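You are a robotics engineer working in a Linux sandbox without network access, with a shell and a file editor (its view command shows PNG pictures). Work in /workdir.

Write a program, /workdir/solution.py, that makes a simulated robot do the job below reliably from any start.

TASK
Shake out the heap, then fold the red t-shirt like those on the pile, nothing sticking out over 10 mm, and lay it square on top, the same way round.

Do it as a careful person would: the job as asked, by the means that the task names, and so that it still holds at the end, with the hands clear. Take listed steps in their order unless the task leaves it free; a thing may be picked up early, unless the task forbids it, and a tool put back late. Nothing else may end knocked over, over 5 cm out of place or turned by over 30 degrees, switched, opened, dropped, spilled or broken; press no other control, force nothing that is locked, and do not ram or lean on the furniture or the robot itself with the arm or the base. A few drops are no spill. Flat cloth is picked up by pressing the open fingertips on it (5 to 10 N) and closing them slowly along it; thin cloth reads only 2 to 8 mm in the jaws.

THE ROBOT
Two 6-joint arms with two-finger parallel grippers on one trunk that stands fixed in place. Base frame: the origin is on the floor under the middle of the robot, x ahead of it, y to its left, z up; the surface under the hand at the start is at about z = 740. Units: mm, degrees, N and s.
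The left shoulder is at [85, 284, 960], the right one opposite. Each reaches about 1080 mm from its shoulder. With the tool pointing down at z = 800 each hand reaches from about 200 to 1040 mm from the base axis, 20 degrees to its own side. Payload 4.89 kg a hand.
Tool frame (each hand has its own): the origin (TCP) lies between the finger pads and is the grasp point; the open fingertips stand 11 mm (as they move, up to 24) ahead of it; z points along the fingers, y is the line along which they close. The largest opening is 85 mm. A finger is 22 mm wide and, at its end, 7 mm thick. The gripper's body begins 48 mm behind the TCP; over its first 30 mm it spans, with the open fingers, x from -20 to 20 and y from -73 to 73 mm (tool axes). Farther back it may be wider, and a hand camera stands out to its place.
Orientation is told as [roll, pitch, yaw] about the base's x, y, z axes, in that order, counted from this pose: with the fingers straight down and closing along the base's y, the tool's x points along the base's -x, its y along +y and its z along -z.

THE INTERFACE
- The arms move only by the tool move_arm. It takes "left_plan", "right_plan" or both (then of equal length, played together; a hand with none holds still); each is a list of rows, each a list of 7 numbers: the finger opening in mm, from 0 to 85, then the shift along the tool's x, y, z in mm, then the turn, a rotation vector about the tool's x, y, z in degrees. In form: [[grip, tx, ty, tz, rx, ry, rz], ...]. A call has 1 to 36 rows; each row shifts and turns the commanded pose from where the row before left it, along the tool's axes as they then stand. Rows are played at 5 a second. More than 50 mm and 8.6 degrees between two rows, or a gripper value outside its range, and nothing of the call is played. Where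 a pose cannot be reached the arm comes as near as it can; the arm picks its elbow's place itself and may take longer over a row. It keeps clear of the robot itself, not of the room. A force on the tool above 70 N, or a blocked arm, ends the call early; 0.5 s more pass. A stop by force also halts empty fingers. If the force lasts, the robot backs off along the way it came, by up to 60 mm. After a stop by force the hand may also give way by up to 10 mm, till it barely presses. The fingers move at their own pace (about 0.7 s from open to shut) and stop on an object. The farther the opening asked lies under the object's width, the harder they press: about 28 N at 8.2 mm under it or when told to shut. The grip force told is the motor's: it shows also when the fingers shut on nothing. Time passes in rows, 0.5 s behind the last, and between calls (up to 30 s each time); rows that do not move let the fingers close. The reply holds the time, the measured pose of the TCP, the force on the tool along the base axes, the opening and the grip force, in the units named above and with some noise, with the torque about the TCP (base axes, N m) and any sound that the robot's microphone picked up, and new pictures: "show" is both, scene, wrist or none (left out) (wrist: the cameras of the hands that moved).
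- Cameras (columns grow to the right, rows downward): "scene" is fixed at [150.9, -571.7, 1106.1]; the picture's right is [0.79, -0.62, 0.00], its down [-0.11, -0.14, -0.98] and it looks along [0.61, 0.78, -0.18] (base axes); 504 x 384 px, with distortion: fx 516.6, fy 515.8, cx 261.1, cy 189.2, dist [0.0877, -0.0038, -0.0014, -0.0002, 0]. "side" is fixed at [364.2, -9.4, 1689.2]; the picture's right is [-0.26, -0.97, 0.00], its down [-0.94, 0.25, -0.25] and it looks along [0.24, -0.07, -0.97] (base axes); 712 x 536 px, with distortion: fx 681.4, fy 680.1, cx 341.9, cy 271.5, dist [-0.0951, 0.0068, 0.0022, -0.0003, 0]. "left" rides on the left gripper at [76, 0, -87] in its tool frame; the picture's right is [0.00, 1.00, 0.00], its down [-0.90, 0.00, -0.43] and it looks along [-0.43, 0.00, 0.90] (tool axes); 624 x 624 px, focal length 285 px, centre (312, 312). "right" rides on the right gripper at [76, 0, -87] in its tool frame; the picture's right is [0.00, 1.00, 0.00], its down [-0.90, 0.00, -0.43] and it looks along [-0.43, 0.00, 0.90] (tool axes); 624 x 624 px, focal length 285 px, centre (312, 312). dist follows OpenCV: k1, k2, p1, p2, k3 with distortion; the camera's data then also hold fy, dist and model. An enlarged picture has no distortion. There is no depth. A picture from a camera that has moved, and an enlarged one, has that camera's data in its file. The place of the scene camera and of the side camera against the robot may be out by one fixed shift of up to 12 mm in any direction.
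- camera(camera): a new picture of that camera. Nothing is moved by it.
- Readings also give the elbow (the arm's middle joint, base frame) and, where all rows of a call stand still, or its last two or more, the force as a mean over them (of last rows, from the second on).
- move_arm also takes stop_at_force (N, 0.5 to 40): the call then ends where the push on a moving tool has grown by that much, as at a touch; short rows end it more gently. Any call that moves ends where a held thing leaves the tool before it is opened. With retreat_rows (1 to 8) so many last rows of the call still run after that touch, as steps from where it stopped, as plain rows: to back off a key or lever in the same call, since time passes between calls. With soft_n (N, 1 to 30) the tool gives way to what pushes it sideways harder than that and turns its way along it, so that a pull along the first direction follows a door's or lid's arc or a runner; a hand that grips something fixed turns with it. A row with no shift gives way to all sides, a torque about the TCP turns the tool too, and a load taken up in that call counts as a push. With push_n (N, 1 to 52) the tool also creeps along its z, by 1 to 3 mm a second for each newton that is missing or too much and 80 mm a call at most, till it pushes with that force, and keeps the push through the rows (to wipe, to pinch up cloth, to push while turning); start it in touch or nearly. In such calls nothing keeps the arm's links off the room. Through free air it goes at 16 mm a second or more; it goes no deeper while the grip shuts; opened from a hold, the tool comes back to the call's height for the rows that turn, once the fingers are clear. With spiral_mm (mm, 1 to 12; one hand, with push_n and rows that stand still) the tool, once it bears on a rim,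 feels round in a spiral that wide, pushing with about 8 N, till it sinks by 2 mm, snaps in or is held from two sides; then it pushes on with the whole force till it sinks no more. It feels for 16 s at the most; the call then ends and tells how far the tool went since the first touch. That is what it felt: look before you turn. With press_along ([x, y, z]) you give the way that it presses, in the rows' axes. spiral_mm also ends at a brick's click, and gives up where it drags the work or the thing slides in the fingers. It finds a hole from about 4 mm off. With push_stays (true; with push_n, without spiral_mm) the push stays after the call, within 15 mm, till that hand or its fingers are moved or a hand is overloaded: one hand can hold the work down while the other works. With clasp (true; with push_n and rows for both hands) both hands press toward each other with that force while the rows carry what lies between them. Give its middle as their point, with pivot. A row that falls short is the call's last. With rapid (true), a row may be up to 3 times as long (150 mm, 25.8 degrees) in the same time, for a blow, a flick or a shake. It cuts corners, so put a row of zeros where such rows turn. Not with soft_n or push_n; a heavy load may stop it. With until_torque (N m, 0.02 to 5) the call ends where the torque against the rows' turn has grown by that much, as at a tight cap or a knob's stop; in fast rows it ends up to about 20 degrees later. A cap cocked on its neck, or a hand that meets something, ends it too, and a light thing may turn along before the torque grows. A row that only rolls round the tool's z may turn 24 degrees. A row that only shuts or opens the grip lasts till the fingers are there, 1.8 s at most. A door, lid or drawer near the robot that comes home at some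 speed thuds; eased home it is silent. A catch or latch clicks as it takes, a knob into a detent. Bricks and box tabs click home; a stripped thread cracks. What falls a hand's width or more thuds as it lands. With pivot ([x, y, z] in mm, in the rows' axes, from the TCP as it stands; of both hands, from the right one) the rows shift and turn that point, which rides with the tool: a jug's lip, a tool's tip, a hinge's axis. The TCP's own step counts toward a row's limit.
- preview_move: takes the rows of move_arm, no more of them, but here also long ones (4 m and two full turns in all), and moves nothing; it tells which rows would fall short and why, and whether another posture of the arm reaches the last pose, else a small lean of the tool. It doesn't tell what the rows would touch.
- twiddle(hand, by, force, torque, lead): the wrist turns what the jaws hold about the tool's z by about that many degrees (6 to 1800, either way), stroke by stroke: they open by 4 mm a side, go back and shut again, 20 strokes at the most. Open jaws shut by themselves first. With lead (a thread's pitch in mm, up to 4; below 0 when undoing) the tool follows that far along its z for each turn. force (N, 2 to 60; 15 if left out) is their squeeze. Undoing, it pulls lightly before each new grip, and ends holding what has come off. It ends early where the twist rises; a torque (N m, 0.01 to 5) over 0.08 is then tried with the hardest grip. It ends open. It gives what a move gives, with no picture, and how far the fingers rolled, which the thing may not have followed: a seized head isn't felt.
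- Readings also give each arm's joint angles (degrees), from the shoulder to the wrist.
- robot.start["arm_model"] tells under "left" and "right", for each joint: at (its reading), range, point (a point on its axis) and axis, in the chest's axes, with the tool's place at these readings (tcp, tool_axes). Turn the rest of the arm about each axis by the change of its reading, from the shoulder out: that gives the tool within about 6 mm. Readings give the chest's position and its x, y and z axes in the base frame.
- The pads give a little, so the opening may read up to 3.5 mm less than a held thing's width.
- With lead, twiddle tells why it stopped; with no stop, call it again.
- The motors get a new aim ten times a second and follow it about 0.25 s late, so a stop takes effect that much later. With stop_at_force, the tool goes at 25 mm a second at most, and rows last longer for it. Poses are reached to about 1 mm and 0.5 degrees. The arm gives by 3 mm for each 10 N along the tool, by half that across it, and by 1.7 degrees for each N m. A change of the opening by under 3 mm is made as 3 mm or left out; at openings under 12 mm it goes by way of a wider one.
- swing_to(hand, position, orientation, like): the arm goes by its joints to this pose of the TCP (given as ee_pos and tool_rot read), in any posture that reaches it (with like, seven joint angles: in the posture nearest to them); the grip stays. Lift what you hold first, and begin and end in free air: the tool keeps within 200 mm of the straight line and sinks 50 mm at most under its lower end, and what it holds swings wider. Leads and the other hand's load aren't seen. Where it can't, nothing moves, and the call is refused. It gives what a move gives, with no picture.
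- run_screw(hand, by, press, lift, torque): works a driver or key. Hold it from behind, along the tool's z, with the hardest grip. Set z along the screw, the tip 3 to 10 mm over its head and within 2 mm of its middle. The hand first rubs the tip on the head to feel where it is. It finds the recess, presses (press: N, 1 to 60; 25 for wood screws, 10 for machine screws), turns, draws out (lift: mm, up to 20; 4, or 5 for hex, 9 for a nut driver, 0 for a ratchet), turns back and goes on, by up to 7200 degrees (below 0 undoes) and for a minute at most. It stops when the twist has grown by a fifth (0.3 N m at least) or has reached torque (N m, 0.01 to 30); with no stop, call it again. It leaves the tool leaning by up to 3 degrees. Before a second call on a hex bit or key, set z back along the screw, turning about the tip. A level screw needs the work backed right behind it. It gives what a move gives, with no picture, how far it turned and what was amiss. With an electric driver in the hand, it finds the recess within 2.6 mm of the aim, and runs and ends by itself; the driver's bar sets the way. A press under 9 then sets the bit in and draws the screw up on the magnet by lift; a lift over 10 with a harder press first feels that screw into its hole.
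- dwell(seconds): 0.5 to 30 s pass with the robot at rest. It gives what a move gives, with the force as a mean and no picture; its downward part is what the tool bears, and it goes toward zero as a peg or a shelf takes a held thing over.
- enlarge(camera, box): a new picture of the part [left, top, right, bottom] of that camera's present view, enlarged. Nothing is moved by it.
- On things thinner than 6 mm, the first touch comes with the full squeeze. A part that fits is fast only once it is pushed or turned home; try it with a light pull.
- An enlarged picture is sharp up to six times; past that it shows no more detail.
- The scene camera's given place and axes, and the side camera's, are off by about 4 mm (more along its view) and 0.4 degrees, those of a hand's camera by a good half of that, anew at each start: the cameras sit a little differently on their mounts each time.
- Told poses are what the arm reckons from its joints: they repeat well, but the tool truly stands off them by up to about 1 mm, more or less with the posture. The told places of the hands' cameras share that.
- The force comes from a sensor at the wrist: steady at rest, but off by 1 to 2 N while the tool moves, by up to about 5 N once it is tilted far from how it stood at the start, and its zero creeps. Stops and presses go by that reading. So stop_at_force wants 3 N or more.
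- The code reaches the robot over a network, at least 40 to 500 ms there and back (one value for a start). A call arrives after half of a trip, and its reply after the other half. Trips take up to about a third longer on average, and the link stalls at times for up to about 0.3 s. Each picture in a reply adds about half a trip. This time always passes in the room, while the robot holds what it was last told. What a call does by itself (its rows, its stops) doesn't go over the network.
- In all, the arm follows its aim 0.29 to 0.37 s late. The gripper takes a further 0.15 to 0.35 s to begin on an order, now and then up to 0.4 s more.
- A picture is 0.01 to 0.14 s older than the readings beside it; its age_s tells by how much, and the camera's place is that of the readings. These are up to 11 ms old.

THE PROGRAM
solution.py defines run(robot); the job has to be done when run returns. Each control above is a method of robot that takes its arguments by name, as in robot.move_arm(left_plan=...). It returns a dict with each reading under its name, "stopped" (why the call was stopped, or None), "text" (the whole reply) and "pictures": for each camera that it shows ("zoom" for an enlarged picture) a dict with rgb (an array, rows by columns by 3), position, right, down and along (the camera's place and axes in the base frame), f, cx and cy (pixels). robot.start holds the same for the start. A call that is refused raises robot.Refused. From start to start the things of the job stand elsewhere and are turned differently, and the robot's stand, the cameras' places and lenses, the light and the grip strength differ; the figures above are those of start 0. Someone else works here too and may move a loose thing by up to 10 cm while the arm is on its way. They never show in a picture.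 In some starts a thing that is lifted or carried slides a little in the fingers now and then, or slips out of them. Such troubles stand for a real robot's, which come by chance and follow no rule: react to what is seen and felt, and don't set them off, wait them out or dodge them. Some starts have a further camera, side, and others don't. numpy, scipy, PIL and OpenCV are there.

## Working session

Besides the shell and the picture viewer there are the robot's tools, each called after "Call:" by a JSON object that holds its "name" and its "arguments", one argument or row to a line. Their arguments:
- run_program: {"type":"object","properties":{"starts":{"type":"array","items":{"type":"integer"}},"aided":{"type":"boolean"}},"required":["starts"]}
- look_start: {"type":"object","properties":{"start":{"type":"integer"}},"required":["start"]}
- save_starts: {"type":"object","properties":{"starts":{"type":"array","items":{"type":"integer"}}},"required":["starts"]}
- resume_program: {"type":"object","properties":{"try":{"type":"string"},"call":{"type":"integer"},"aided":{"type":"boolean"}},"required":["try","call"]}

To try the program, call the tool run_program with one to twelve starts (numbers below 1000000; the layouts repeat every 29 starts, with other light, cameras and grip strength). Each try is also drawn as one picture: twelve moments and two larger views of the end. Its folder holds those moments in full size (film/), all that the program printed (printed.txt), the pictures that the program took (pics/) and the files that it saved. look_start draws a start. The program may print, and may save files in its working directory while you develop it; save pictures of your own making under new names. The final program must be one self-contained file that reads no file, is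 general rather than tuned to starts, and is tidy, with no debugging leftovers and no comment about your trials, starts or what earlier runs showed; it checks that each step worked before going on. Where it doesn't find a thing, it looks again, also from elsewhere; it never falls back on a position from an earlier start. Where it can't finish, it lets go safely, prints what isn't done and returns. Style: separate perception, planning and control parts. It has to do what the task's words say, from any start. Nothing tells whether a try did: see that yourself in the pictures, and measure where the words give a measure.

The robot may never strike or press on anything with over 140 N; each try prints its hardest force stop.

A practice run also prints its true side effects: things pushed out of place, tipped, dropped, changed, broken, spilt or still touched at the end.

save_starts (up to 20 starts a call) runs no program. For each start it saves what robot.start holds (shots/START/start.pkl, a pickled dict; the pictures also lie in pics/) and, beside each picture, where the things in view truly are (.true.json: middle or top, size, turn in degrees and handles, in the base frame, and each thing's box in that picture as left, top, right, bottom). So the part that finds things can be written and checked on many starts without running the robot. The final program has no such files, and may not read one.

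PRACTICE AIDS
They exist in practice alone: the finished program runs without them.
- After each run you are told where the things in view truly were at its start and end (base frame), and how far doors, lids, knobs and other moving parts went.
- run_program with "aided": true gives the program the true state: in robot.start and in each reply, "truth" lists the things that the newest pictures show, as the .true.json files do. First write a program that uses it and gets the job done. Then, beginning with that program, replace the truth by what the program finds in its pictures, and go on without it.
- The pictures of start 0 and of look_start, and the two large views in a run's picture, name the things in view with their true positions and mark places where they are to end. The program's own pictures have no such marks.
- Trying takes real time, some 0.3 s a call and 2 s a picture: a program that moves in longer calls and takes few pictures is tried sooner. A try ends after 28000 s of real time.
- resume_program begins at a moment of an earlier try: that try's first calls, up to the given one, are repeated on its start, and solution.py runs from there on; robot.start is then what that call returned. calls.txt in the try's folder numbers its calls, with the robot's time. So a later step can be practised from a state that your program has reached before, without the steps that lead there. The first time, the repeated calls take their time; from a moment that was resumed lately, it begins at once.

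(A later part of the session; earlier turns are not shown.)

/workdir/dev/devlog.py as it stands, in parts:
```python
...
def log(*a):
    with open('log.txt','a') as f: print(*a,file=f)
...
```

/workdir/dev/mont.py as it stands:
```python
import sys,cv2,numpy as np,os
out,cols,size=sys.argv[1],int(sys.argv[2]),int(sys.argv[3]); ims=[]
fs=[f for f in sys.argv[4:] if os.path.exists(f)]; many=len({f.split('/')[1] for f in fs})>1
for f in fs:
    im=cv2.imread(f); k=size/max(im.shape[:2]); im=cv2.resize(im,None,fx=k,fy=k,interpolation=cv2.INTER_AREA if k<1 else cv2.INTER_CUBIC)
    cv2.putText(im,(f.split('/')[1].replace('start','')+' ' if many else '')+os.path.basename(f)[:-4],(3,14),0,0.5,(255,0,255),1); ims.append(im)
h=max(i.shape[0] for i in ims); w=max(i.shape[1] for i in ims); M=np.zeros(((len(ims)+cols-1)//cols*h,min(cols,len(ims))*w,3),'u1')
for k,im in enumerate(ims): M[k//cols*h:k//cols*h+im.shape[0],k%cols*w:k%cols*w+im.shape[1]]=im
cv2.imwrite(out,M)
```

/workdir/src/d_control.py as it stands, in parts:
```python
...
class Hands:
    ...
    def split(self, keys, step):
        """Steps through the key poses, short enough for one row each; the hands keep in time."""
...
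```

Call:
{"name": "run_program", "arguments": {
  "starts": [42,43,44,45,46,47,48,49,52,53,54,55]
}}

```text
start 42: the program ran to its end; ended at 330 s after 117 calls; force stops 0; side effects: none; picture: runs/023_start42/film.png
truly, at the start (base frame, mm): patched red t-shirt middle [723.0, 85.0, 763.0], its own corners (two of the hem, then the upper outer ends) [[632.0, 82.0, 742.0], [691.0, 11.0, 755.0], [762.0, -12.0, 751.0], [708.0, 191.0, 741.0]], the middle of its top edge [823.0, 32.0, 755.0], 24% lying open; short divider middle [595.0, 333.0, 757.0], turned -180.0 degrees; long divider middle [595.0, 368.0, 757.0], turned -180.0 degrees; short divider middle [595.0, 403.0, 757.0], turned -180.0 degrees; folded yellow t-shirt middle [610.0, -224.0, 770.0], turned -85.0 degrees; divider holder middle [595.0, 403.0, 746.0], turned -90.0 degrees; long divider middle [595.0, 438.0, 757.0], turned -180.0 degrees; folded blue t-shirt middle [616.0, -217.0, 750.0], turned -88.0 degrees; short divider middle [595.0, 473.0, 757.0], turned -180.0 degrees; green button tube middle [448.0, 437.0, 762.0], turned -90.0 degrees
truly, at the end (base frame, mm): patched red t-shirt middle [594.0, -215.0, 777.0], its own corners (two of the hem, then the upper outer ends) [[442.0, -109.0, 741.0], [463.0, -335.0, 742.0], [638.0, -263.0, 782.0], [626.0, -152.0, 782.0]], the middle of its top edge [740.0, -207.0, 742.0], 55% lying open; green button tube middle [448.0, 437.0, 762.0], turned -90.0 degrees; short divider middle [595.0, 403.0, 757.0], turned -180.0 degrees; long divider middle [595.0, 368.0, 757.0], turned -180.0 degrees; long divider middle [595.0, 438.0, 757.0], turned -180.0 degrees; short divider middle [595.0, 333.0, 757.0], turned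 -180.0 degrees; short divider middle [595.0, 473.0, 757.0], turned -180.0 degrees; divider holder middle [595.0, 403.0, 746.0], turned -90.0 degrees; folded yellow t-shirt middle [578.0, -215.0, 770.0], turned -89.0 degrees
Not done: it isn't as long as those on the pile; it isn't as wide as those on the pile; it isn't square; something sticks out at a side; the hem sticks out beyond the shoulders; it doesn't lie square on the pile.

start 43: the program ran to its end; ended at 293 s after 103 calls; force stops 0; side effects: none; picture: runs/023_start43/film.png
truly, at the start (base frame, mm): patched red t-shirt middle [634.0, -43.0, 763.0], its own corners (two of the hem, then the upper outer ends) [[559.0, -95.0, 742.0], [646.0, -123.0, 755.0], [718.0, -104.0, 751.0], [564.0, 38.0, 741.0]], the middle of its top edge [746.0, -35.0, 755.0], 24% lying open; short divider middle [495.0, 233.0, 757.0], turned -180.0 degrees; long divider middle [495.0, 268.0, 757.0], turned -180.0 degrees; short divider middle [495.0, 303.0, 757.0], turned -180.0 degrees; divider holder middle [495.0, 303.0, 746.0], turned -90.0 degrees; long divider middle [495.0, 338.0, 757.0], turned -180.0 degrees; short divider middle [495.0, 373.0, 757.0], turned -180.0 degrees; leaflet middle [749.0, 525.0, 873.0], turned -90.0 degrees; folded yellow t-shirt middle [754.0, -336.0, 770.0], turned -61.0 degrees; folded blue t-shirt middle [755.0, -329.0, 750.0], turned -63.0 degrees; green button tube middle [348.0, 337.0, 762.0], turned -90.0 degrees
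truly, at the end (base frame, mm): patched red t-shirt middle [693.0, -338.0, 798.0], its own corners (two of the hem, then the upper outer ends) [[742.0, -257.0, 782.0], [589.0, -313.0, 742.0], [765.0, -372.0, 786.0], [647.0, -296.0, 811.0]], the middle of its top edge [778.0, -356.0, 783.0], 27% lying open; short divider middle [495.0, 373.0, 757.0], turned -180.0 degrees; long divider middle [495.0, 338.0, 757.0], turned -180.0 degrees; short divider middle [495.0, 303.0, 757.0], turned -180.0 degrees; green button tube middle [348.0, 337.0, 762.0], turned -90.0 degrees; long divider middle [495.0, 268.0, 757.0], turned -180.0 degrees; divider holder middle [495.0, 303.0, 746.0], turned -90.0 degrees; short divider middle [495.0, 233.0, 757.0], turned -180.0 degrees; blue darning wool middle [282.0, 375.0, 761.0], turned -90.0 degrees; pink chalk shaker middle [282.0, 300.0, 760.0], turned -90.0 degrees; leaflet middle [762.0, 531.0, 873.0], turned -87.0 degrees; folded yellow t-shirt middle [711.0, -339.0, 770.0], turned -59.0 degrees
Not done: it isn't as long as those on the pile; it isn't square; something sticks out at a side; it doesn't lie square on the pile.

start 44: the program ran to its end; ended at 307 s after 96 calls; force stops 0; side effects: none; picture: runs/023_start44/film.png
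truly, at the start (base frame, mm): patched red t-shirt middle [700.0, -65.0, 763.0], its own corners (two of the hem, then the upper outer ends) [[609.0, -62.0, 742.0], [662.0, -136.0, 755.0], [732.0, -164.0, 751.0], [691.0, 42.0, 741.0]], the middle of its top edge [796.0, -124.0, 755.0], 24% lying open; short divider middle [545.0, 283.0, 757.0], turned -180.0 degrees; long divider middle [545.0, 318.0, 757.0], turned -180.0 degrees; short divider middle [545.0, 353.0, 757.0], turned -180.0 degrees; divider holder middle [545.0, 353.0, 746.0], turned -90.0 degrees; long divider middle [545.0, 388.0, 757.0], turned -180.0 degrees; green button tube middle [398.0, 387.0, 762.0], turned -90.0 degrees; short divider middle [545.0, 423.0, 757.0], turned -180.0 degrees; pink chalk shaker middle [332.0, 350.0, 760.0], turned -90.0 degrees; folded yellow t-shirt middle [789.0, -281.0, 770.0], turned -124.0 degrees; blue darning wool middle [332.0, 425.0, 761.0], turned -90.0 degrees; folded blue t-shirt middle [790.0, -276.0, 750.0], turned -126.0 degrees
truly, at the end (base frame, mm): patched red t-shirt middle [589.0, 67.0, 756.0], its own corners (two of the hem, then the upper outer ends) [[418.0, 121.0, 742.0], [549.0, 103.0, 752.0], [794.0, 115.0, 748.0], [437.0, 15.0, 741.0]], the middle of its top edge [566.0, 135.0, 742.0], 37% lying open; green button tube middle [398.0, 387.0, 762.0], turned -90.0 degrees; long divider middle [545.0, 388.0, 757.0], turned -180.0 degrees; short divider middle [545.0, 423.0, 757.0], turned -180.0 degrees; short divider middle [545.0, 353.0, 757.0], turned -180.0 degrees; long divider middle [545.0, 318.0, 757.0], turned -180.0 degrees; divider holder middle [545.0, 353.0, 746.0], turned -90.0 degrees; short divider middle [545.0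, 283.0, 757.0], turned -180.0 degrees
Not done: the shirt isn't shaken out: it doesn't come to lie flat.

start 45: the program ran to its end; ended at 306 s after 106 calls; force stops 0; side effects: none; picture: runs/023_start45/film.png
truly, at the start (base frame, mm): patched red t-shirt middle [789.0, -52.0, 763.0], its own corners (two of the hem, then the upper outer ends) [[713.0, -103.0, 742.0], [800.0, -132.0, 755.0], [873.0, -114.0, 751.0], [719.0, 30.0, 741.0]], the middle of its top edge [901.0, -44.0, 755.0], 24% lying open; folded yellow t-shirt middle [709.0, -271.0, 770.0], turned -91.0 degrees; folded blue t-shirt middle [715.0, -266.0, 750.0], turned -93.0 degrees; pink chalk shaker middle [482.0, 300.0, 760.0], turned -90.0 degrees; green button tube middle [548.0, 338.0, 762.0], turned -90.0 degrees; short divider middle [695.0, 233.0, 757.0], turned -180.0 degrees; long divider middle [695.0, 268.0, 757.0], turned -180.0 degrees; blue darning wool middle [482.0, 375.0, 761.0], turned -90.0 degrees; short divider middle [695.0, 303.0, 757.0], turned -180.0 degrees; divider holder middle [695.0, 303.0, 746.0], turned -90.0 degrees; long divider middle [695.0, 338.0, 757.0], turned -180.0 degrees; short divider middle [695.0, 373.0, 757.0], turned -180.0 degrees; number four slice middle [755.0, -649.0, 749.0], turned -180.0 degrees
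truly, at the end (base frame, mm): patched red t-shirt middle [536.0, 20.0, 748.0], its own corners (two of the hem, then the upper outer ends) [[614.0, 45.0, 746.0], [451.0, 221.0, 749.0], [678.0, 157.0, 755.0], [445.0, -188.0, 741.0]], the middle of its top edge [646.0, -73.0, 742.0], 61% lying open; blue darning wool middle [482.0, 375.0, 761.0], turned -90.0 degrees; green button tube middle [548.0, 338.0, 762.0], turned -90.0 degrees; pink chalk shaker middle [482.0, 300.0, 760.0], turned -90.0 degrees; short divider middle [695.0, 373.0, 757.0], turned -180.0 degrees; long divider middle [695.0, 338.0, 757.0], turned -180.0 degrees
Not done: the shirt isn't shaken out: it doesn't come to lie flat.

start 46: the program ran to its end; ended at 309 s after 109 calls; force stops 0; side effects: none; picture: runs/023_start46/film.png
truly, at the start (base frame, mm): patched red t-shirt middle [731.0, 107.0, 763.0], its own corners (two of the hem, then the upper outer ends) [[645.0, 79.0, 742.0], [721.0, 27.0, 755.0], [796.0, 25.0, 751.0], [687.0, 205.0, 741.0]], the middle of its top edge [842.0, 84.0, 755.0], 24% lying open; short divider middle [595.0, 433.0, 757.0], turned -180.0 degrees; long divider middle [595.0, 468.0, 757.0], turned -180.0 degrees; short divider middle [595.0, 503.0, 757.0], turned -180.0 degrees; divider holder middle [595.0, 503.0, 746.0], turned -90.0 degrees; long divider middle [595.0, 538.0, 757.0], turned -180.0 degrees; folded yellow t-shirt middle [765.0, -111.0, 770.0], turned -80.0 degrees; short divider middle [595.0, 573.0, 757.0], turned -180.0 degrees; green button tube middle [448.0, 537.0, 762.0], turned -90.0 degrees; folded blue t-shirt middle [769.0, -101.0, 750.0], turned -82.0 degrees; pink chalk shaker middle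 [382.0, 500.0, 760.0], turned -90.0 degrees; blue darning wool middle [382.0, 575.0, 761.0], turned -90.0 degrees; number four slice middle [655.0, -450.0, 749.0], turned -180.0 degrees; number two slice middle [775.0, -451.0, 749.0], turned -180.0 degrees
truly, at the end (base frame, mm): patched red t-shirt middle [764.0, -122.0, 796.0], its own corners (two of the hem, then the upper outer ends) [[670.0, -207.0, 742.0], [820.0, -167.0, 782.0], [777.0, -181.0, 802.0], [745.0, -80.0, 782.0]], the middle of its top edge [862.0, -109.0, 781.0], 30% lying open; short divider middle [595.0, 433.0, 757.0], turned -180.0 degrees; pink chalk shaker middle [382.0, 500.0, 760.0], turned -90.0 degrees; long divider middle [595.0, 468.0, 757.0], turned -180.0 degrees; divider holder middle [595.0, 503.0, 746.0], turned -90.0 degrees; number four slice middle [655.0, -450.0, 749.0], turned -180.0 degrees
Not done: it isn't as long as those on the pile; it isn't as wide as those on the pile; it isn't square; something sticks out at a side; it doesn't lie square on the pile.

start 47: the program ran to its end; ended at 304 s after 103 calls; force stops 0; side effects: none; picture: runs/023_start47/film.png
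truly, at the start (base frame, mm): patched red t-shirt middle [600.0, -18.0, 763.0], its own corners (two of the hem, then the upper outer ends) [[509.0, -25.0, 742.0], [571.0, -93.0, 755.0], [643.0, -112.0, 751.0], [579.0, 88.0, 741.0]], the middle of its top edge [701.0, -66.0, 755.0], 24% lying open; folded yellow t-shirt middle [684.0, -238.0, 770.0], turned -101.0 degrees; folded blue t-shirt middle [688.0, -234.0, 750.0], turned -104.0 degrees; short divider middle [495.0, 333.0, 757.0], turned -180.0 degrees; long divider middle [495.0, 368.0, 757.0], turned -180.0 degrees; short divider middle [495.0, 403.0, 757.0], turned -180.0 degrees; divider holder middle [495.0, 403.0, 746.0], turned -90.0 degrees; long divider middle [495.0, 438.0, 757.0], turned -180.0 degrees; short divider middle [495.0, 473.0, 757.0], turned -180.0 degrees; number four slice middle [555.0, -550.0, 749.0], turned -180.0 degrees; green button tube middle [348.0, 437.0, 762.0], turned -90.0 degrees; number two slice middle [675.0, -551.0, 749.0], turned -180.0 degrees; pink chalk shaker middle [282.0, 400.0, 760.0], turned -90.0 degrees; hem plate middle [778.0, -560.0, 744.0], turned 90.0 degrees; blue darning wool middle [282.0, 475.0, 761.0], turned -90.0 degrees
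truly, at the end (base frame, mm): patched red t-shirt middle [650.0, -255.0, 795.0], its own corners (two of the hem, then the upper outer ends) [[532.0, -317.0, 748.0], [719.0, -310.0, 786.0], [655.0, -323.0, 797.0], [657.0, -182.0, 792.0]], the middle of its top edge [751.0, -258.0, 779.0], 32% lying open; short divider middle [495.0, 403.0, 757.0], turned -180.0 degrees; long divider middle [495.0, 368.0, 757.0], turned -180.0 degrees; long divider middle [495.0, 438.0, 757.0], turned -180.0 degrees; short divider middle [495.0, 333.0, 757.0], turned -180.0 degrees; short divider middle [495.0, 473.0, 757.0], turned -180.0 degrees; divider holder middle [495.0, 403.0, 746.0], turned -90.0 degrees; green button tube middle [348.0, 437.0, 762.0], turned -90.0 degrees; number four slice middle [555.0, -550.0, 749.0], turned -180.0 degrees; pink chalk shaker middle [282.0, 400.0, 760.0], turned -90.0 degrees; blue darning wool middle [282.0, 475.0, 761.0], turned -90.0 degrees; folded yellow t-shirt middle [646.0, -242.0, 770.0], turned -100.0 degrees
Not done: it isn't as long as those on the pile; it isn't square; something sticks out at a side; it doesn't lie square on the pile.

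start 48: the program ran to its end; ended at 344 s after 120 calls; force stops 0; side effects: none; picture: runs/023_start48/film.png
truly, at the start (base frame, mm): patched red t-shirt middle [670.0, 78.0, 763.0], its own corners (two of the hem, then the upper outer ends) [[584.0, 47.0, 742.0], [661.0, -2.0, 755.0], [736.0, -2.0, 751.0], [622.0, 174.0, 741.0]], the middle of its top edge [780.0, 58.0, 755.0], 24% lying open; folded yellow t-shirt middle [729.0, -192.0, 770.0], turned -111.0 degrees; short divider middle [495.0, 333.0, 757.0], turned -180.0 degrees; long divider middle [495.0, 368.0, 757.0], turned -180.0 degrees; folded blue t-shirt middle [732.0, -189.0, 750.0], turned -114.0 degrees; short divider middle [495.0, 403.0, 757.0], turned -180.0 degrees; divider holder middle [495.0, 403.0, 746.0], turned -90.0 degrees; long divider middle [495.0, 438.0, 757.0], turned -180.0 degrees; short divider middle [495.0, 473.0, 757.0], turned -180.0 degrees; number two slice middle [675.0, -551.0, 749.0], turned -180.0 degrees; number four slice middle [555.0, -550.0, 749.0], turned -180.0 degrees; hem plate middle [778.0, -560.0, 744.0], turned 90.0 degrees; pink chalk shaker middle [282.0, 400.0, 760.0], turned -90.0 degrees
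truly, at the end (base frame, mm): patched red t-shirt middle [724.0, -187.0, 798.0], its own corners (two of the hem, then the upper outer ends) [[775.0, -125.0, 782.0], [671.0, -73.0, 751.0], [706.0, -256.0, 788.0], [729.0, -170.0, 810.0]], the middle of its top edge [818.0, -245.0, 783.0], 29% lying open; short divider middle [495.0, 403.0, 757.0], turned -180.0 degrees; long divider middle [495.0, 368.0, 757.0], turned -180.0 degrees; long divider middle [495.0, 438.0, 757.0], turned -180.0 degrees; short divider middle [495.0, 333.0, 757.0], turned -180.0 degrees; short divider middle [495.0, 473.0, 757.0], turned -180.0 degrees; divider holder middle [495.0, 403.0, 746.0], turned -90.0 degrees; number four slice middle [555.0, -550.0, 749.0], turned -180.0 degrees; pink chalk shaker middle [282.0, 400.0, 760.0], turned -90.0 degrees
Not done: it isn't as long as those on the pile; it isn't square.

start 49: the program ran to its end; ended at 353 s after 115 calls; force stops 0; side effects: none; picture: runs/023_start49/film.png
truly, at the start (base frame, mm): patched red t-shirt middle [703.0, 7.0, 763.0], its own corners (two of the hem, then the upper outer ends) [[630.0, -47.0, 742.0], [718.0, -72.0, 755.0], [790.0, -51.0, 751.0], [630.0, 86.0, 741.0]], the middle of its top edge [815.0, 19.0, 755.0], 24% lying open; folded yellow t-shirt middle [783.0, -251.0, 770.0], turned -87.0 degrees; folded blue t-shirt middle [789.0, -245.0, 750.0], turned -90.0 degrees; short divider middle [545.0, 283.0, 757.0], turned -180.0 degrees; long divider middle [545.0, 318.0, 757.0], turned -180.0 degrees; short divider middle [545.0, 353.0, 757.0], turned -180.0 degrees; divider holder middle [545.0, 353.0, 746.0], turned -90.0 degrees; long divider middle [545.0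, 388.0, 757.0], turned -180.0 degrees; green button tube middle [398.0, 388.0, 762.0], turned -90.0 degrees; short divider middle [545.0, 423.0, 757.0], turned -180.0 degrees; pink chalk shaker middle [332.0, 350.0, 760.0], turned -90.0 degrees; number two slice middle [725.0, -601.0, 749.0], turned -180.0 degrees; number four slice middle [605.0, -599.0, 749.0], turned -180.0 degrees; blue darning wool middle [332.0, 425.0, 761.0], turned -90.0 degrees; hem plate middle [828.0, -610.0, 744.0], turned 90.0 degrees
truly, at the end (base frame, mm): patched red t-shirt middle [773.0, -229.0, 786.0], its own corners (two of the hem, then the upper outer ends) [[675.0, -180.0, 742.0], [581.0, -218.0, 754.0], [767.0, -314.0, 782.0], [822.0, -203.0, 788.0]], the middle of its top edge [889.0, -272.0, 761.0], 40% lying open; green button tube middle [398.0, 388.0, 762.0], turned -90.0 degrees; long divider middle [545.0, 388.0, 757.0], turned -180.0 degrees; short divider middle [545.0, 423.0, 757.0], turned -180.0 degrees; short divider middle [545.0, 353.0, 757.0], turned -180.0 degrees; long divider middle [545.0, 318.0, 757.0], turned -180.0 degrees; divider holder middle [545.0, 353.0, 746.0], turned -90.0 degrees; short divider middle [545.0, 283.0, 757.0], turned -180.0 degrees; pink chalk shaker middle [332.0, 350.0, 760.0], turned -90.0 degrees
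Not done: it isn't as long as those on the pile; it isn't square; something sticks out at a side; it doesn't lie square on the pile.

start 52: the program ran to its end; ended at 343 s after 125 calls; force stops 0; side effects: none; picture: runs/023_start52/film.png
truly, at the start (base frame, mm): patched red t-shirt middle [689.0, -12.0, 763.0], its own corners (two of the hem, then the upper outer ends) [[600.0, -33.0, 742.0], [671.0, -91.0, 755.0], [746.0, -100.0, 751.0], [652.0, 89.0, 741.0]], the middle of its top edge [797.0, -44.0, 755.0], 23% lying open; folded yellow t-shirt middle [589.0, -249.0, 770.0], turned -67.0 degrees; folded blue t-shirt middle [591.0, -239.0, 750.0], turned -70.0 degrees; short divider middle [545.0, 333.0, 757.0], turned -180.0 degrees; long divider middle [545.0, 368.0, 757.0], turned -180.0 degrees; short divider middle [545.0, 403.0, 757.0], turned -180.0 degrees; divider holder middle [545.0, 403.0, 746.0], turned -90.0 degrees; long divider middle [545.0, 438.0, 757.0], turned -180.0 degrees; short divider middle [545.0, 473.0, 757.0], turned -180.0 degrees; number four slice middle [605.0, -549.0, 749.0], turned -180.0 degrees; number two slice middle [725.0, -551.0, 749.0], turned -180.0 degrees; green button tube middle [398.0, 438.0, 762.0], turned -90.0 degrees; hem plate middle [828.0, -560.0, 744.0], turned 90.0 degrees; pink chalk shaker middle [332.0, 400.0, 760.0], turned -90.0 degrees
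truly, at the end (base frame, mm): patched red t-shirt middle [576.0, -264.0, 782.0], its own corners (two of the hem, then the upper outer ends) [[388.0, -217.0, 741.0], [465.0, -386.0, 742.0], [647.0, -313.0, 788.0], [599.0, -211.0, 782.0]], the middle of its top edge [717.0, -219.0, 742.0], 51% lying open; green button tube middle [398.0, 438.0, 762.0], turned -90.0 degrees; short divider middle [545.0, 403.0, 757.0], turned -180.0 degrees; long divider middle [545.0, 368.0, 757.0], turned -180.0 degrees; long divider middle [545.0, 438.0, 757.0], turned -180.0 degrees; short divider middle [545.0, 333.0, 757.0], turned -180.0 degrees; short divider middle [545.0, 473.0, 757.0], turned -180.0 degrees; divider holder middle [545.0, 403.0, 746.0], turned -90.0 degrees; folded yellow t-shirt middle [561.0, -264.0, 770.0], turned -73.0 degrees; pink chalk shaker middle [332.0, 400.0, 760.0], turned -90.0 degrees; blue darning wool middle [332.0, 475.0, 761.0], turned -90.0 degrees; folded blue t-shirt middle [566.0, -253.0, 750.0], turned -75.0 degrees; number four slice middle [605.0, -549.0, 749.0], turned -180.0 degrees
Not done: it isn't as long as those on the pile; it isn't as wide as those on the pile; it isn't square; something sticks out at a side; it doesn't lie square on the pile.

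start 53: the program ran to its end; ended at 206 s after 74 calls; force stops 0; side effects: none; picture: runs/023_start53/film.png
truly, at the start (base frame, mm): patched red t-shirt middle [630.0, -126.0, 763.0], its own corners (two of the hem, then the upper outer ends) [[544.0, -158.0, 742.0], [622.0, -206.0, 755.0], [697.0, -206.0, 751.0], [581.0, -30.0, 741.0]], the middle of its top edge [741.0, -145.0, 755.0], 24% lying open; folded yellow t-shirt middle [607.0, -323.0, 770.0], turned -93.0 degrees; folded blue t-shirt middle [613.0, -318.0, 750.0], turned -95.0 degrees; short divider middle [495.0, 233.0, 757.0], turned -180.0 degrees; long divider middle [495.0, 268.0, 757.0], turned -180.0 degrees; short divider middle [495.0, 303.0, 757.0], turned -180.0 degrees; divider holder middle [495.0, 303.0, 746.0], turned -90.0 degrees; long divider middle [495.0, 338.0, 757.0], turned -180.0 degrees; short divider middle [495.0, 373.0, 757.0], turned -180.0 degrees; green button tube middle [348.0, 337.0, 762.0], turned -90.0 degrees; number four slice middle [555.0, -650.0, 749.0], turned -180.0 degrees; number two slice middle [675.0, -651.0, 749.0], turned -180.0 degrees
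truly, at the end (base frame, mm): patched red t-shirt middle [589.0, -335.0, 800.0], its own corners (two of the hem, then the upper outer ends) [[634.0, -313.0, 782.0], [649.0, -348.0, 782.0], [614.0, -384.0, 794.0], [554.0, -254.0, 782.0]], the middle of its top edge [683.0, -329.0, 786.0], 25% lying open; short divider middle [495.0, 373.0, 757.0], turned -180.0 degrees; long divider middle [495.0, 338.0, 757.0], turned -180.0 degrees; short divider middle [495.0, 303.0, 757.0], turned -180.0 degrees; folded yellow t-shirt middle [607.0, -323.0, 770.0], turned -93.0 degrees; green button tube middle [348.0, 337.0, 762.0], turned -90.0 degrees; long divider middle [495.0, 268.0, 757.0], turned -180.0 degrees; divider holder middle [495.0, 303.0, 746.0], turned -90.0 degrees; short divider middle [495.0, 233.0, 757.0], turned -180.0 degrees; folded blue t-shirt middle [613.0, -318.0, 750.0], turned -95.0 degrees; blue darning wool middle [282.0, 375.0, 761.0], turned -90.0 degrees; leaflet middle [749.0, 525.0, 873.0], turned -90.0 degrees; pink chalk shaker middle [282.0, 300.0, 760.0], turned -90.0 degrees
Not done: it isn't square; something sticks out at a side.

start 54: the program ran to its end; ended at 204 s after 65 calls; force stops 0; side effects: none; picture: runs/023_start54/film.png
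truly, at the start (base frame, mm): patched red t-shirt middle [761.0, 12.0, 763.0], its own corners (two of the hem, then the upper outer ends) [[670.0, 18.0, 742.0], [721.0, -58.0, 755.0], [789.0, -89.0, 751.0], [756.0, 119.0, 741.0]], the middle of its top edge [854.0, -51.0, 755.0], 24% lying open; folded yellow t-shirt middle [644.0, -246.0, 770.0], turned -127.0 degrees; folded blue t-shirt middle [645.0, -243.0, 750.0], turned -130.0 degrees; long divider middle [645.0, 318.0, 757.0], turned -180.0 degrees; short divider middle [645.0, 283.0, 757.0], turned -180.0 degrees; short divider middle [645.0, 353.0, 757.0], turned -180.0 degrees; long divider middle [645.0, 388.0, 757.0], turned -180.0 degrees; divider holder middle [645.0, 353.0, 746.0], turned -90.0 degrees; short divider middle [645.0, 423.0, 757.0], turned -180.0 degrees; green button tube middle [498.0, 387.0, 762.0], turned -90.0 degrees; pink chalk shaker middle [432.0, 350.0, 760.0], turned -90.0 degrees; blue darning wool middle [432.0, 425.0, 761.0], turned -90.0 degrees; number four slice middle [705.0, -600.0, 749.0], turned -180.0 degrees
truly, at the end (base frame, mm): patched red t-shirt middle [637.0, -220.0, 802.0], its own corners (two of the hem, then the upper outer ends) [[702.0, -255.0, 782.0], [632.0, -120.0, 752.0], [585.0, -269.0, 782.0], [629.0, -172.0, 803.0]], the middle of its top edge [709.0, -299.0, 782.0], 27% lying open; green button tube middle [498.0, 387.0, 762.0], turned -90.0 degrees; blue darning wool middle [432.0, 425.0, 761.0], turned -90.0 degrees; pink chalk shaker middle [432.0, 350.0, 760.0], turned -90.0 degrees; long divider middle [645.0, 388.0, 757.0], turned -180.0 degrees; short divider middle [645.0, 423.0, 757.0], turned -180.0 degrees; short divider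 middle [645.0, 353.0, 757.0], turned -180.0 degrees; long divider middle [645.0, 318.0, 757.0], turned -180.0 degrees; divider holder middle [645.0, 353.0, 746.0], turned -90.0 degrees; folded yellow t-shirt middle [644.0, -246.0, 770.0], turned -127.0 degrees; short divider middle [645.0, 283.0, 757.0], turned -180.0 degrees
Not done: it isn't square; something sticks out at a side.

start 55: the program ran to its end; ended at 270 s after 94 calls; force stops 0; side effects: none; picture: runs/023_start55/film.png
truly, at the start (base frame, mm): patched red t-shirt middle [791.0, -71.0, 763.0], its own corners (two of the hem, then the upper outer ends) [[702.0, -87.0, 742.0], [769.0, -148.0, 755.0], [843.0, -161.0, 751.0], [761.0, 32.0, 741.0]], the middle of its top edge [897.0, -109.0, 755.0], 24% lying open; short divider middle [645.0, 283.0, 757.0], turned -180.0 degrees; long divider middle [645.0, 318.0, 757.0], turned -180.0 degrees; short divider middle [645.0, 353.0, 757.0], turned -180.0 degrees; divider holder middle [645.0, 353.0, 746.0], turned -90.0 degrees; long divider middle [645.0, 388.0, 757.0], turned -180.0 degrees; folded yellow t-shirt middle [805.0, -303.0, 770.0], turned -121.0 degrees; short divider middle [645.0, 423.0, 757.0], turned -180.0 degrees; folded blue t-shirt middle [807.0, -298.0, 750.0], turned -124.0 degrees; green button tube middle [498.0, 388.0, 762.0], turned -90.0 degrees; pink chalk shaker middle [432.0, 350.0, 760.0], turned -90.0 degrees; number four slice middle [705.0, -599.0, 749.0], turned -180.0 degrees; leaflet middle [898.0, 575.0, 873.0], turned -90.0 degrees; blue darning wool middle [432.0, 425.0, 761.0], turned -90.0 degrees; number two slice middle [825.0, -601.0, 749.0], turned -180.0 degrees
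truly, at the end (base frame, mm): patched red t-shirt middle [710.0, -3.0, 759.0], its own corners (two of the hem, then the upper outer ends) [[577.0, -61.0, 742.0], [740.0, -61.0, 742.0], [700.0, -44.0, 761.0], [713.0, 42.0, 741.0]], the middle of its top edge [813.0, -6.0, 742.0], 29% lying open; green button tube middle [498.0, 388.0, 762.0], turned -90.0 degrees; blue darning wool middle [432.0, 425.0, 761.0], turned -90.0 degrees; pink chalk shaker middle [432.0, 350.0, 760.0], turned -90.0 degrees; long divider middle [645.0, 388.0, 757.0], turned -180.0 degrees; short divider middle [645.0, 423.0, 757.0], turned -180.0 degrees; short divider middle [645.0, 353.0, 757.0], turned -180.0 degrees; long divider middle [645.0, 318.0, 757.0], turned -180.0 degrees; divider holder middle [645.0, 353.0, 746.0], turned -90.0 degrees; short divider middle [645.0, 283.0, 757.0], turned -180.0 degrees
Not done: the shirt isn't laid on the pile: the hands can't get at the shirt there.
```

```bash
cd /workdir; for s in 42 43 44 45 46 47 48 49 52 53 54 55; do echo == $s; grep -v "^  move" runs/023_start$s/log.txt | grep -v "^LOOK\|^PILE" | sed "s/Frame(origin=array//; s/'hinge.*'sweep/sweep/; s/it isn't//g; s/those on the pile//g; s/something sticks out at a side/out/" | awk '/^SPREAD/{printf "%s ",$2; next}{print}' | cut -c1-190; done
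```

```text
== 42
single ends hem VARIANT {sweep': 0, 'over': 24, 'taut': 3}
WIDTH [92, 91, 92, 91, 89, 89, 90, 90, 90, 89, 89] end [387, 390, 390]
WIDTH [99, 135, 168, 177, 190, 180, 136, 136, 134, 134, 134] end [387, 390, 390]
WIDTH [91, 91, 91, 89, 88, 87, 87, 87, 86, 86, 85] end [390, 389, 390]
WIDTH [77, 77, 78, 78, 77, 77, 76, 73, 73, 72, 71] end [390, 389, 390]
WIDTH [89, 92, 90, 89, 87, 87, 87, 88, 87, 85, 85] end [385, 384, 386]
WIDTH [80, 79, 79, 79, 78, 78, 76, 73, 72, 73, 71] end [385, 384, 386]
PACKET [638.  93.] ang 1.1 L 185 W 173 fill 0.95 out 2.6 lead 1.4 ['the hem sticks out beyond the shoulders'] onpile [-39. 227.] [155. 405.] turn -3.9 False
PACKET [ 577. -182.] ang 0.1 L 241 W 245 fill 0.66 out 40.2 lead -6.9 [" as long as ", " as wide as ", " square", 'out', 'the hem sticks out beyond the shoulders'] onpile [-143.  -81.] [ 87.
PACKET [618.  61.] ang 0.8 L 293 W 191 fill 0.86 out 8.1 lead 9.3 [" as long as "] onpile [-112.  190.] [180. 387.] turn -4.0 False
PACKET [ 562. -217.] ang 4.5 L 328 W 226 fill 0.81 out 11.1 lead 0.8 [" as long as ", " as wide as ", " square", 'out', 'the hem sticks out beyond the shoulders'] onpile [-198. -112.] [130. 
PACKET [642.  77.] ang -0.2 L 364 W 242 fill 0.79 out 16.1 lead 20.4 [" as long as ", " as wide as ", " square", 'out'] onpile [-116.  179.] [251. 418.] turn -4.0 False
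PACKET [ 579. -217.] ang 1.0 L 292 W 255 fill 0.79 out 17.6 lead -1.2 [" as long as ", " as wide as ", " square", 'out', 'the hem sticks out beyond the shoulders'] onpile [-142. -126.] [150.
PRINT Not done:  as long as ;  as wide as ;  square; out; the hem sticks out beyond the shoulders; it doesn't lie square on the pile.
== 43
single ends hem VARIANT {sweep': 0, 'over': 24, 'taut': 3}
WIDTH [76, 79, 85, 89, 87, 87, 89, 88, 88, 88, 87] end [389, 390, 392]
WIDTH [107, 145, 166, 174, 173, 158, 137, 139, 139, 139, 139] end [389, 390, 392]
WIDTH [73, 76, 80, 83, 82, 80, 82, 83, 83, 83, 81] end [391, 390, 395]
WIDTH [74, 76, 78, 76, 75, 77, 76, 75, 75, 74, 73] end [391, 390, 395]
PACKET [653.  29.] ang 25.6 L 195 W 170 fill 0.93 out 3.9 lead 0.1 ['the hem sticks out beyond the shoulders'] onpile [ -0. 279.] [199. 457.] turn -4.4 False
PACKET [ 741. -325.] ang 30.7 L 196 W 208 fill 0.81 out 13.3 lead 6.4 [" as wide as ", " square", 'out'] onpile [-102.  -87.] [ 94. 121.] turn 0.7 False
PACKET [658.  13.] ang 22.0 L 205 W 237 fill 0.70 out 28.3 lead 0.8 [" as wide as ", " square", 'out', 'the hem sticks out beyond the shoulders'] onpile [ -8. 239.] [185. 480.] turn -8.0 Fal
PACKET [ 731. -321.] ang 28.1 L 226 W 205 fill 0.68 out 16.3 lead 7.9 [" as long as ", " as wide as ", " square", 'out'] onpile [-116.  -92.] [105. 117.] turn -4.1 False
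PACKET [654.  27.] ang 17.2 L 240 W 197 fill 0.70 out 18.1 lead 35.3 [" as long as ", " square", 'out'] onpile [  3. 248.] [224. 462.] turn -15.0 False
PACKET [ 709. -328.] ang 26.8 L 238 W 197 fill 0.67 out 17.7 lead 44.6 [" as long as ", " square", 'out'] onpile [-113.  -87.] [121. 112.] turn -4.8 False
PRINT Not done:  as long as ;  square; out; it doesn't lie square on the pile.
== 44
single single ends hem sleeves single single ends single ends single PRINT Not done: the shirt isn't shaken out: it doesn't come to lie flat.
== 45
single ends single single ends single ends single single single ends PRINT Not done: the shirt isn't shaken out: it doesn't come to lie flat.
== 46
single ends hem VARIANT {sweep': 30, 'over': 24, 'taut': 3}
WIDTH [86, 92, 94, 92, 90, 90, 91, 92, 94, 95, 94] end [388, 389, 389]
WIDTH [99, 133, 167, 170, 174, 163, 132, 131, 129, 127, 126] end [388, 389, 389]
WIDTH [87, 92, 92, 90, 87, 86, 85, 87, 87, 88, 87] end [392, 389, 388]
WIDTH [72, 72, 74, 74, 75, 76, 75, 75, 74, 73, 71] end [392, 389, 388]
WIDTH [89, 90, 91, 91, 89, 88, 88, 87, 88, 89, 86] end [385, 381, 381]
WIDTH [74, 71, 74, 74, 75, 77, 75, 76, 75, 73, 70] end [385, 381, 381]
PACKET [657. 171.] ang 14.2 L 189 W 172 fill 0.94 out 2.3 lead -0.7 ['the hem sticks out beyond the shoulders'] onpile [-147.  208.] [ 45. 387.] turn 3.5 False
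PACKET [ 766. -128.] ang 18.9 L 196 W 177 fill 0.86 out 4.5 lead 9.0 [] onpile [-103. -112.] [100.  69.] turn 8.2 False
PACKET [662. 174.] ang 15.6 L 207 W 185 fill 0.82 out 8.1 lead 24.3 [" square"] onpile [-151.  203.] [ 56. 389.] turn 4.9 False
PACKET [ 762. -123.] ang 13.4 L 225 W 188 fill 0.78 out 13.5 lead 49.8 [" as long as ", " square", 'out'] onpile [-116. -103.] [108.  87.] turn 3.1 False
PACKET [648. 169.] ang 10.3 L 242 W 200 fill 0.73 out 16.2 lead 25.9 [" as long as ", " as wide as ", " square", 'out'] onpile [-185.  202.] [ 57. 402.] turn -0.1 False
PACKET [ 769. -115.] ang 9.7 L 234 W 200 fill 0.72 out 20.6 lead 37.4 [" as long as ", " as wide as ", " square", 'out'] onpile [-108.  -98.] [126. 102.] turn -0.5 False
PRINT Not done:  as long as ;  as wide as ;  square; out; it doesn't lie square on the pile.
== 47
single ends hem VARIANT {sweep': 30, 'over': 24, 'taut': 3}
WIDTH [95, 95, 97, 95, 93, 93, 94, 94, 95, 93, 92] end [380, 383, 382]
WIDTH [99, 135, 167, 171, 177, 176, 134, 131, 128, 127, 127] end [380, 383, 382]
WIDTH [91, 93, 94, 92, 89, 87, 87, 86, 85, 84, 86] end [388, 385, 384]
WIDTH [72, 73, 72, 74, 73, 74, 74, 73, 71, 69, 67] end [388, 385, 384]
PACKET [649.  80.] ang 15.0 L 185 W 176 fill 0.93 out 4.1 lead 2.1 ['the hem sticks out beyond the shoulders'] onpile [-199.  195.] [ 25. 415.] turn 25.4 False
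PACKET [ 663. -234.] ang -6.5 L 213 W 196 fill 0.74 out 24.8 lead 8.5 [" as long as ", " square", 'out'] onpile [-126.  -95.] [90. 97.] turn 4.3 False
PACKET [646.  82.] ang 15.6 L 235 W 213 fill 0.74 out 31.2 lead 13.5 [" as long as ", " as wide as ", " square", 'out'] onpile [-200.  169.] [ 30. 412.] turn 26.3 False
PACKET [ 676. -253.] ang -13.6 L 236 W 210 fill 0.75 out 26.0 lead 14.9 [" as long as ", " as wide as ", " square", 'out'] onpile [-119. -112.] [116. 100.] turn -2.3 False
PACKET [646.  84.] ang 10.6 L 254 W 208 fill 0.72 out 25.6 lead 16.9 [" as long as ", " as wide as ", " square", 'out'] onpile [-197.  178.] [ 33. 428.] turn 21.8 False
PACKET [ 645. -245.] ang -7.7 L 236 W 196 fill 0.77 out 18.0 lead 12.6 [" as long as ", " square", 'out'] onpile [-114. -103.] [123.  95.] turn 2.5 False
PRINT Not done:  as long as ;  square; out; it doesn't lie square on the pile.
== 48
single single ends hem sleeves single ends hem VARIANT {sweep': 0, 'over': 24, 'taut': 3}
WIDTH [86, 87, 87, 86, 84, 84, 84, 85, 85, 84, 82] end [383, 389, 391]
WIDTH [103, 137, 173, 181, 186, 186, 139, 137, 135, 133, 133] end [383, 389, 391]
WIDTH [85, 86, 86, 84, 81, 80, 80, 79, 79, 78, 76] end [374, 390, 391]
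WIDTH [72, 72, 73, 72, 72, 71, 71, 70, 68, 66, 64] end [374, 390, 391]
PACKET [660. 121.] ang 24.0 L 188 W 163 fill 0.94 out 3.1 lead 1.7 ['the hem sticks out beyond the shoulders'] onpile [-290.  152.] [-66. 386.] turn 45.0 False
PACKET [ 724. -173.] ang -23.9 L 201 W 182 fill 0.84 out 9.8 lead 1.2 [" square", 'out', 'the hem sticks out beyond the shoulders'] onpile [-111.  -73.] [ 91. 111.] turn -2.9 False
PACKET [659. 112.] ang 27.8 L 221 W 194 fill 0.77 out 18.5 lead 9.0 [" as long as ", " square", 'out'] onpile [-303.  150.] [-53. 371.] turn 48.8 False
PACKET [ 731. -192.] ang -26.5 L 229 W 174 fill 0.81 out 8.6 lead 36.2 [" as long as ", " square"] onpile [-110.  -85.] [113.  95.] turn -5.2 True
PRINT Not done:  as long as ;  square.
== 49
single ends hem VARIANT {sweep': 30, 'over': 24, 'taut': 3}
WIDTH [86, 86, 85, 83, 83, 82, 84, 86, 86, 86, 85] end [379, 384, 385]
WIDTH [99, 128, 163, 169, 172, 165, 132, 131, 129, 127, 125] end [379, 384, 385]
WIDTH [86, 86, 84, 83, 80, 79, 80, 80, 79, 79, 78] end [388, 386, 389]
WIDTH [83, 84, 86, 84, 82, 81, 81, 79, 77, 76, 73] end [388, 386, 389]
PACKET [671.  22.] ang 22.9 L 189 W 191 fill 0.85 out 18.2 lead -1.4 [" square", 'out', 'the hem sticks out beyond the shoulders'] onpile [-211.  183.] [  7. 395.] turn 19.4 False
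PACKET [ 739. -206.] ang -5.8 L 282 W 224 fill 0.64 out 53.6 lead -8.1 [" as long as ", " as wide as ", " square", 'out', 'the hem sticks out beyond the shoulders'] onpile [-173.  -69.] [ 90
PACKET [659.  -3.] ang 19.2 L 333 W 209 fill 0.78 out 21.4 lead 2.1 [" as long as ", " as wide as ", " square", 'out', 'the hem sticks out beyond the shoulders'] onpile [-282.  132.] [ 68. 3
PACKET [ 765. -253.] ang 3.6 L 311 W 256 fill 0.79 out 31.8 lead 0.0 [" as long as ", " as wide as ", " square", 'out', 'the hem sticks out beyond the shoulders'] onpile [-172. -127.] [141. 
PACKET [676.  22.] ang 25.7 L 323 W 270 fill 0.74 out 28.5 lead 55.9 [" as long as ", " as wide as ", " square", 'out'] onpile [-289.  104.] [ 61. 381.] turn 23.2 False
MISSED the shirt lies elsewhere now
PACKET [675.  23.] ang 26.4 L 324 W 271 fill 0.74 out 30.2 lead 56.3 [" as long as ", " as wide as ", " square", 'out'] onpile [-288.  104.] [ 61. 381.] turn 23.6 False
PACKET [ 759. -241.] ang -11.9 L 327 W 184 fill 0.74 out 18.5 lead 22.2 [" as long as ", " square", 'out'] onpile [-178.  -81.] [146. 136.] turn -14.6 False
PRINT Not done:  as long as ;  square; out; it doesn't lie square on the pile.
== 52
single ends hem VARIANT {sweep': 30, 'over': 24, 'taut': 3}
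WIDTH [91, 90, 90, 91, 91, 91, 92, 92, 90, 91, 88] end [382, 389, 391]
WIDTH [99, 134, 172, 176, 180, 185, 138, 139, 136, 134, 133] end [382, 389, 391]
WIDTH [89, 88, 88, 87, 86, 84, 85, 83, 83, 82, 80] end [395, 390, 391]
WIDTH [85, 85, 85, 84, 83, 82, 80, 79, 78, 77, 72] end [395, 390, 391]
WIDTH [92, 92, 92, 91, 89, 88, 89, 88, 86, 86, 83] end [387, 382, 384]
WIDTH [84, 84, 83, 82, 79, 79, 77, 77, 76, 74, 68] end [387, 382, 384]
WIDTH [90, 91, 92, 92, 90, 90, 88, 88, 87, 85, 83] end [382, 379, 382]
WIDTH [82, 81, 78, 76, 77, 76, 77, 76, 74, 74, 68] end [382, 379, 382]
PACKET [608.  55.] ang 2.2 L 192 W 178 fill 0.92 out 4.0 lead -0.6 ['the hem sticks out beyond the shoulders'] onpile [ 37. 168.] [257. 390.] turn -20.9 False
PACKET [ 546. -211.] ang 18.5 L 233 W 258 fill 0.66 out 36.3 lead -9.4 [" as long as ", " as wide as ", " square", 'out', 'the hem sticks out beyond the shoulders'] onpile [-135.  -78.] [ 88
PACKET [584.  18.] ang 4.0 L 286 W 213 fill 0.83 out 11.1 lead 4.2 [" as long as ", " as wide as ", " square", 'out'] onpile [-55. 122.] [248. 374.] turn -19.2 False
PACKET [ 551. -271.] ang 19.7 L 330 W 237 fill 0.80 out 12.9 lead 6.5 [" as long as ", " as wide as ", " square", 'out'] onpile [-200. -117.] [131. 120.] turn -1.2 False
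PACKET [613.  50.] ang 1.6 L 371 W 259 fill 0.78 out 21.8 lead 10.0 [" as long as ", " as wide as ", " square", 'out'] onpile [-60. 145.] [324. 446.] turn -19.3 False
PACKET [ 568. -269.] ang 19.2 L 318 W 229 fill 0.77 out 19.4 lead 28.1 [" as long as ", " as wide as ", " square", 'out'] onpile [-149. -120.] [166. 109.] turn 1.7 False
PRINT Not done:  as long as ;  as wide as ;  square; out; it doesn't lie square on the pile.
== 53
single ends hem hem VARIANT {sweep': 30, 'over': 24, 'taut': 3}
WIDTH [92, 92, 95, 95, 93, 93, 94, 92, 89, 87, 84] end [380, 378, 384]
WIDTH [115, 150, 177, 177, 176, 142, 136, 135, 134, 133, 134] end [380, 378, 384]
WIDTH [91, 91, 91, 90, 88, 86, 85, 84, 81, 81, 80] end [388, 383, 384]
WIDTH [81, 80, 81, 80, 80, 80, 80, 79, 77, 73, 69] end [388, 383, 384]
PACKET [664. -64.] ang -9.8 L 186 W 180 fill 0.93 out 2.8 lead 2.8 [] onpile [-57. 168.] [143. 356.] turn -7.1 False
PACKET [ 605. -336.] ang -1.2 L 204 W 189 fill 0.77 out 14.1 lead 18.0 [" square", 'out'] onpile [-105. -107.] [101.  82.] turn 1.2 True
PRINT Not done:  square; out.
== 54
single ends hem VARIANT {sweep': 30, 'over': 24, 'taut': 3}
WIDTH [91, 89, 90, 86, 85, 86, 87, 87, 86, 85, 84] end [391, 391, 389]
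WIDTH [96, 127, 158, 183, 177, 141, 130, 128, 127, 126, 126] end [391, 391, 389]
WIDTH [90, 89, 89, 85, 83, 81, 82, 80, 79, 78, 76] end [389, 389, 392]
WIDTH [81, 81, 82, 81, 79, 80, 79, 79, 76, 71, 69] end [389, 389, 392]
PACKET [703.  37.] ang 8.2 L 188 W 173 fill 0.92 out 3.6 lead 2.8 [] onpile [-247.  153.] [-17. 384.] turn 45.4 False
PACKET [ 640. -235.] ang -41.1 L 204 W 170 fill 0.85 out 12.7 lead 8.4 [" square", 'out'] onpile [-108.  -76.] [ 88. 101.] turn -4.0 True
PRINT Not done:  square; out.
== 55
single ends hem VARIANT {sweep': 0, 'over': 24, 'taut': 3}
WIDTH [93, 93, 92, 91, 87, 87, 88, 90, 90, 87, 86] end [385, 385, 388]
WIDTH [104, 142, 167, 176, 170, 142, 139, 137, 135, 133, 129] end [385, 385, 388]
WIDTH [92, 92, 92, 90, 86, 85, 86, 85, 86, 84, 84] end [384, 385, 388]
WIDTH [72, 72, 72, 72, 72, 73, 73, 73, 71, 67, 63] end [384, 385, 388]
PACKET [722.  -2.] ang 1.6 L 187 W 172 fill 0.91 out 4.2 lead 6.8 [] onpile [-343.  100.] [-119.  324.] turn 32.8 False
PACKET [ 793. -298.] ang -29.1 L 217 W 171 fill 0.83 out 13.9 lead 9.0 [" as long as ", " square", 'out'] onpile [-121.  -89.] [97. 83.] turn 2.1 False
PACKET [733.   7.] ang 4.8 L 192 W 199 fill 0.80 out 12.5 lead 5.8 [" as wide as ", " square", 'out'] onpile [-330.   95.] [-109.  316.] turn 36.0 False
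PACKET [ 799. -322.] ang -22.2 L 229 W 172 fill 0.78 out 10.6 lead 26.1 [" as long as ", " square", 'out'] onpile [-113. -109.] [114.  75.] turn 10.9 False
PACKET [704.   7.] ang 0.9 L 236 W 188 fill 0.73 out 21.1 lead 5.3 [" as long as ", " square", 'out'] onpile [-341.   91.] [-126.  316.] turn 34.1 False
PRINT Not done: the shirt isn't laid on the pile: the hands can't get at the shirt there.
```

```bash
cd /workdir; cat > dev/pk.py <<'E'
import sys,re,glob,subprocess
# montage of the looks at which PACKET lines were logged: pk.py run out n starts...
run,out,n=sys.argv[1],sys.argv[2],int(sys.argv[3]); fs=[]
for s in sys.argv[4:]:
    d=f'runs/{run}_start{s}'; k=None; got=[]
    for l in open(d+'/log.txt'):
        if l.startswith('LOOK'): k=int(l.split()[1])
        if l.startswith('PACKET'): got.append(k)
    if got: fs+=[f'{d}/v{j:02d}.png' for j in ([got[0]-1]+got+got[-1:]*n)[:n]]
subprocess.run(['python3','dev/mont.py',out,'6','320']+fs)
E
python3 dev/pk.py 023 dev/a.png 3 42 43 46 47 48 49 52 53 54 55
```

```text
(no output)
```

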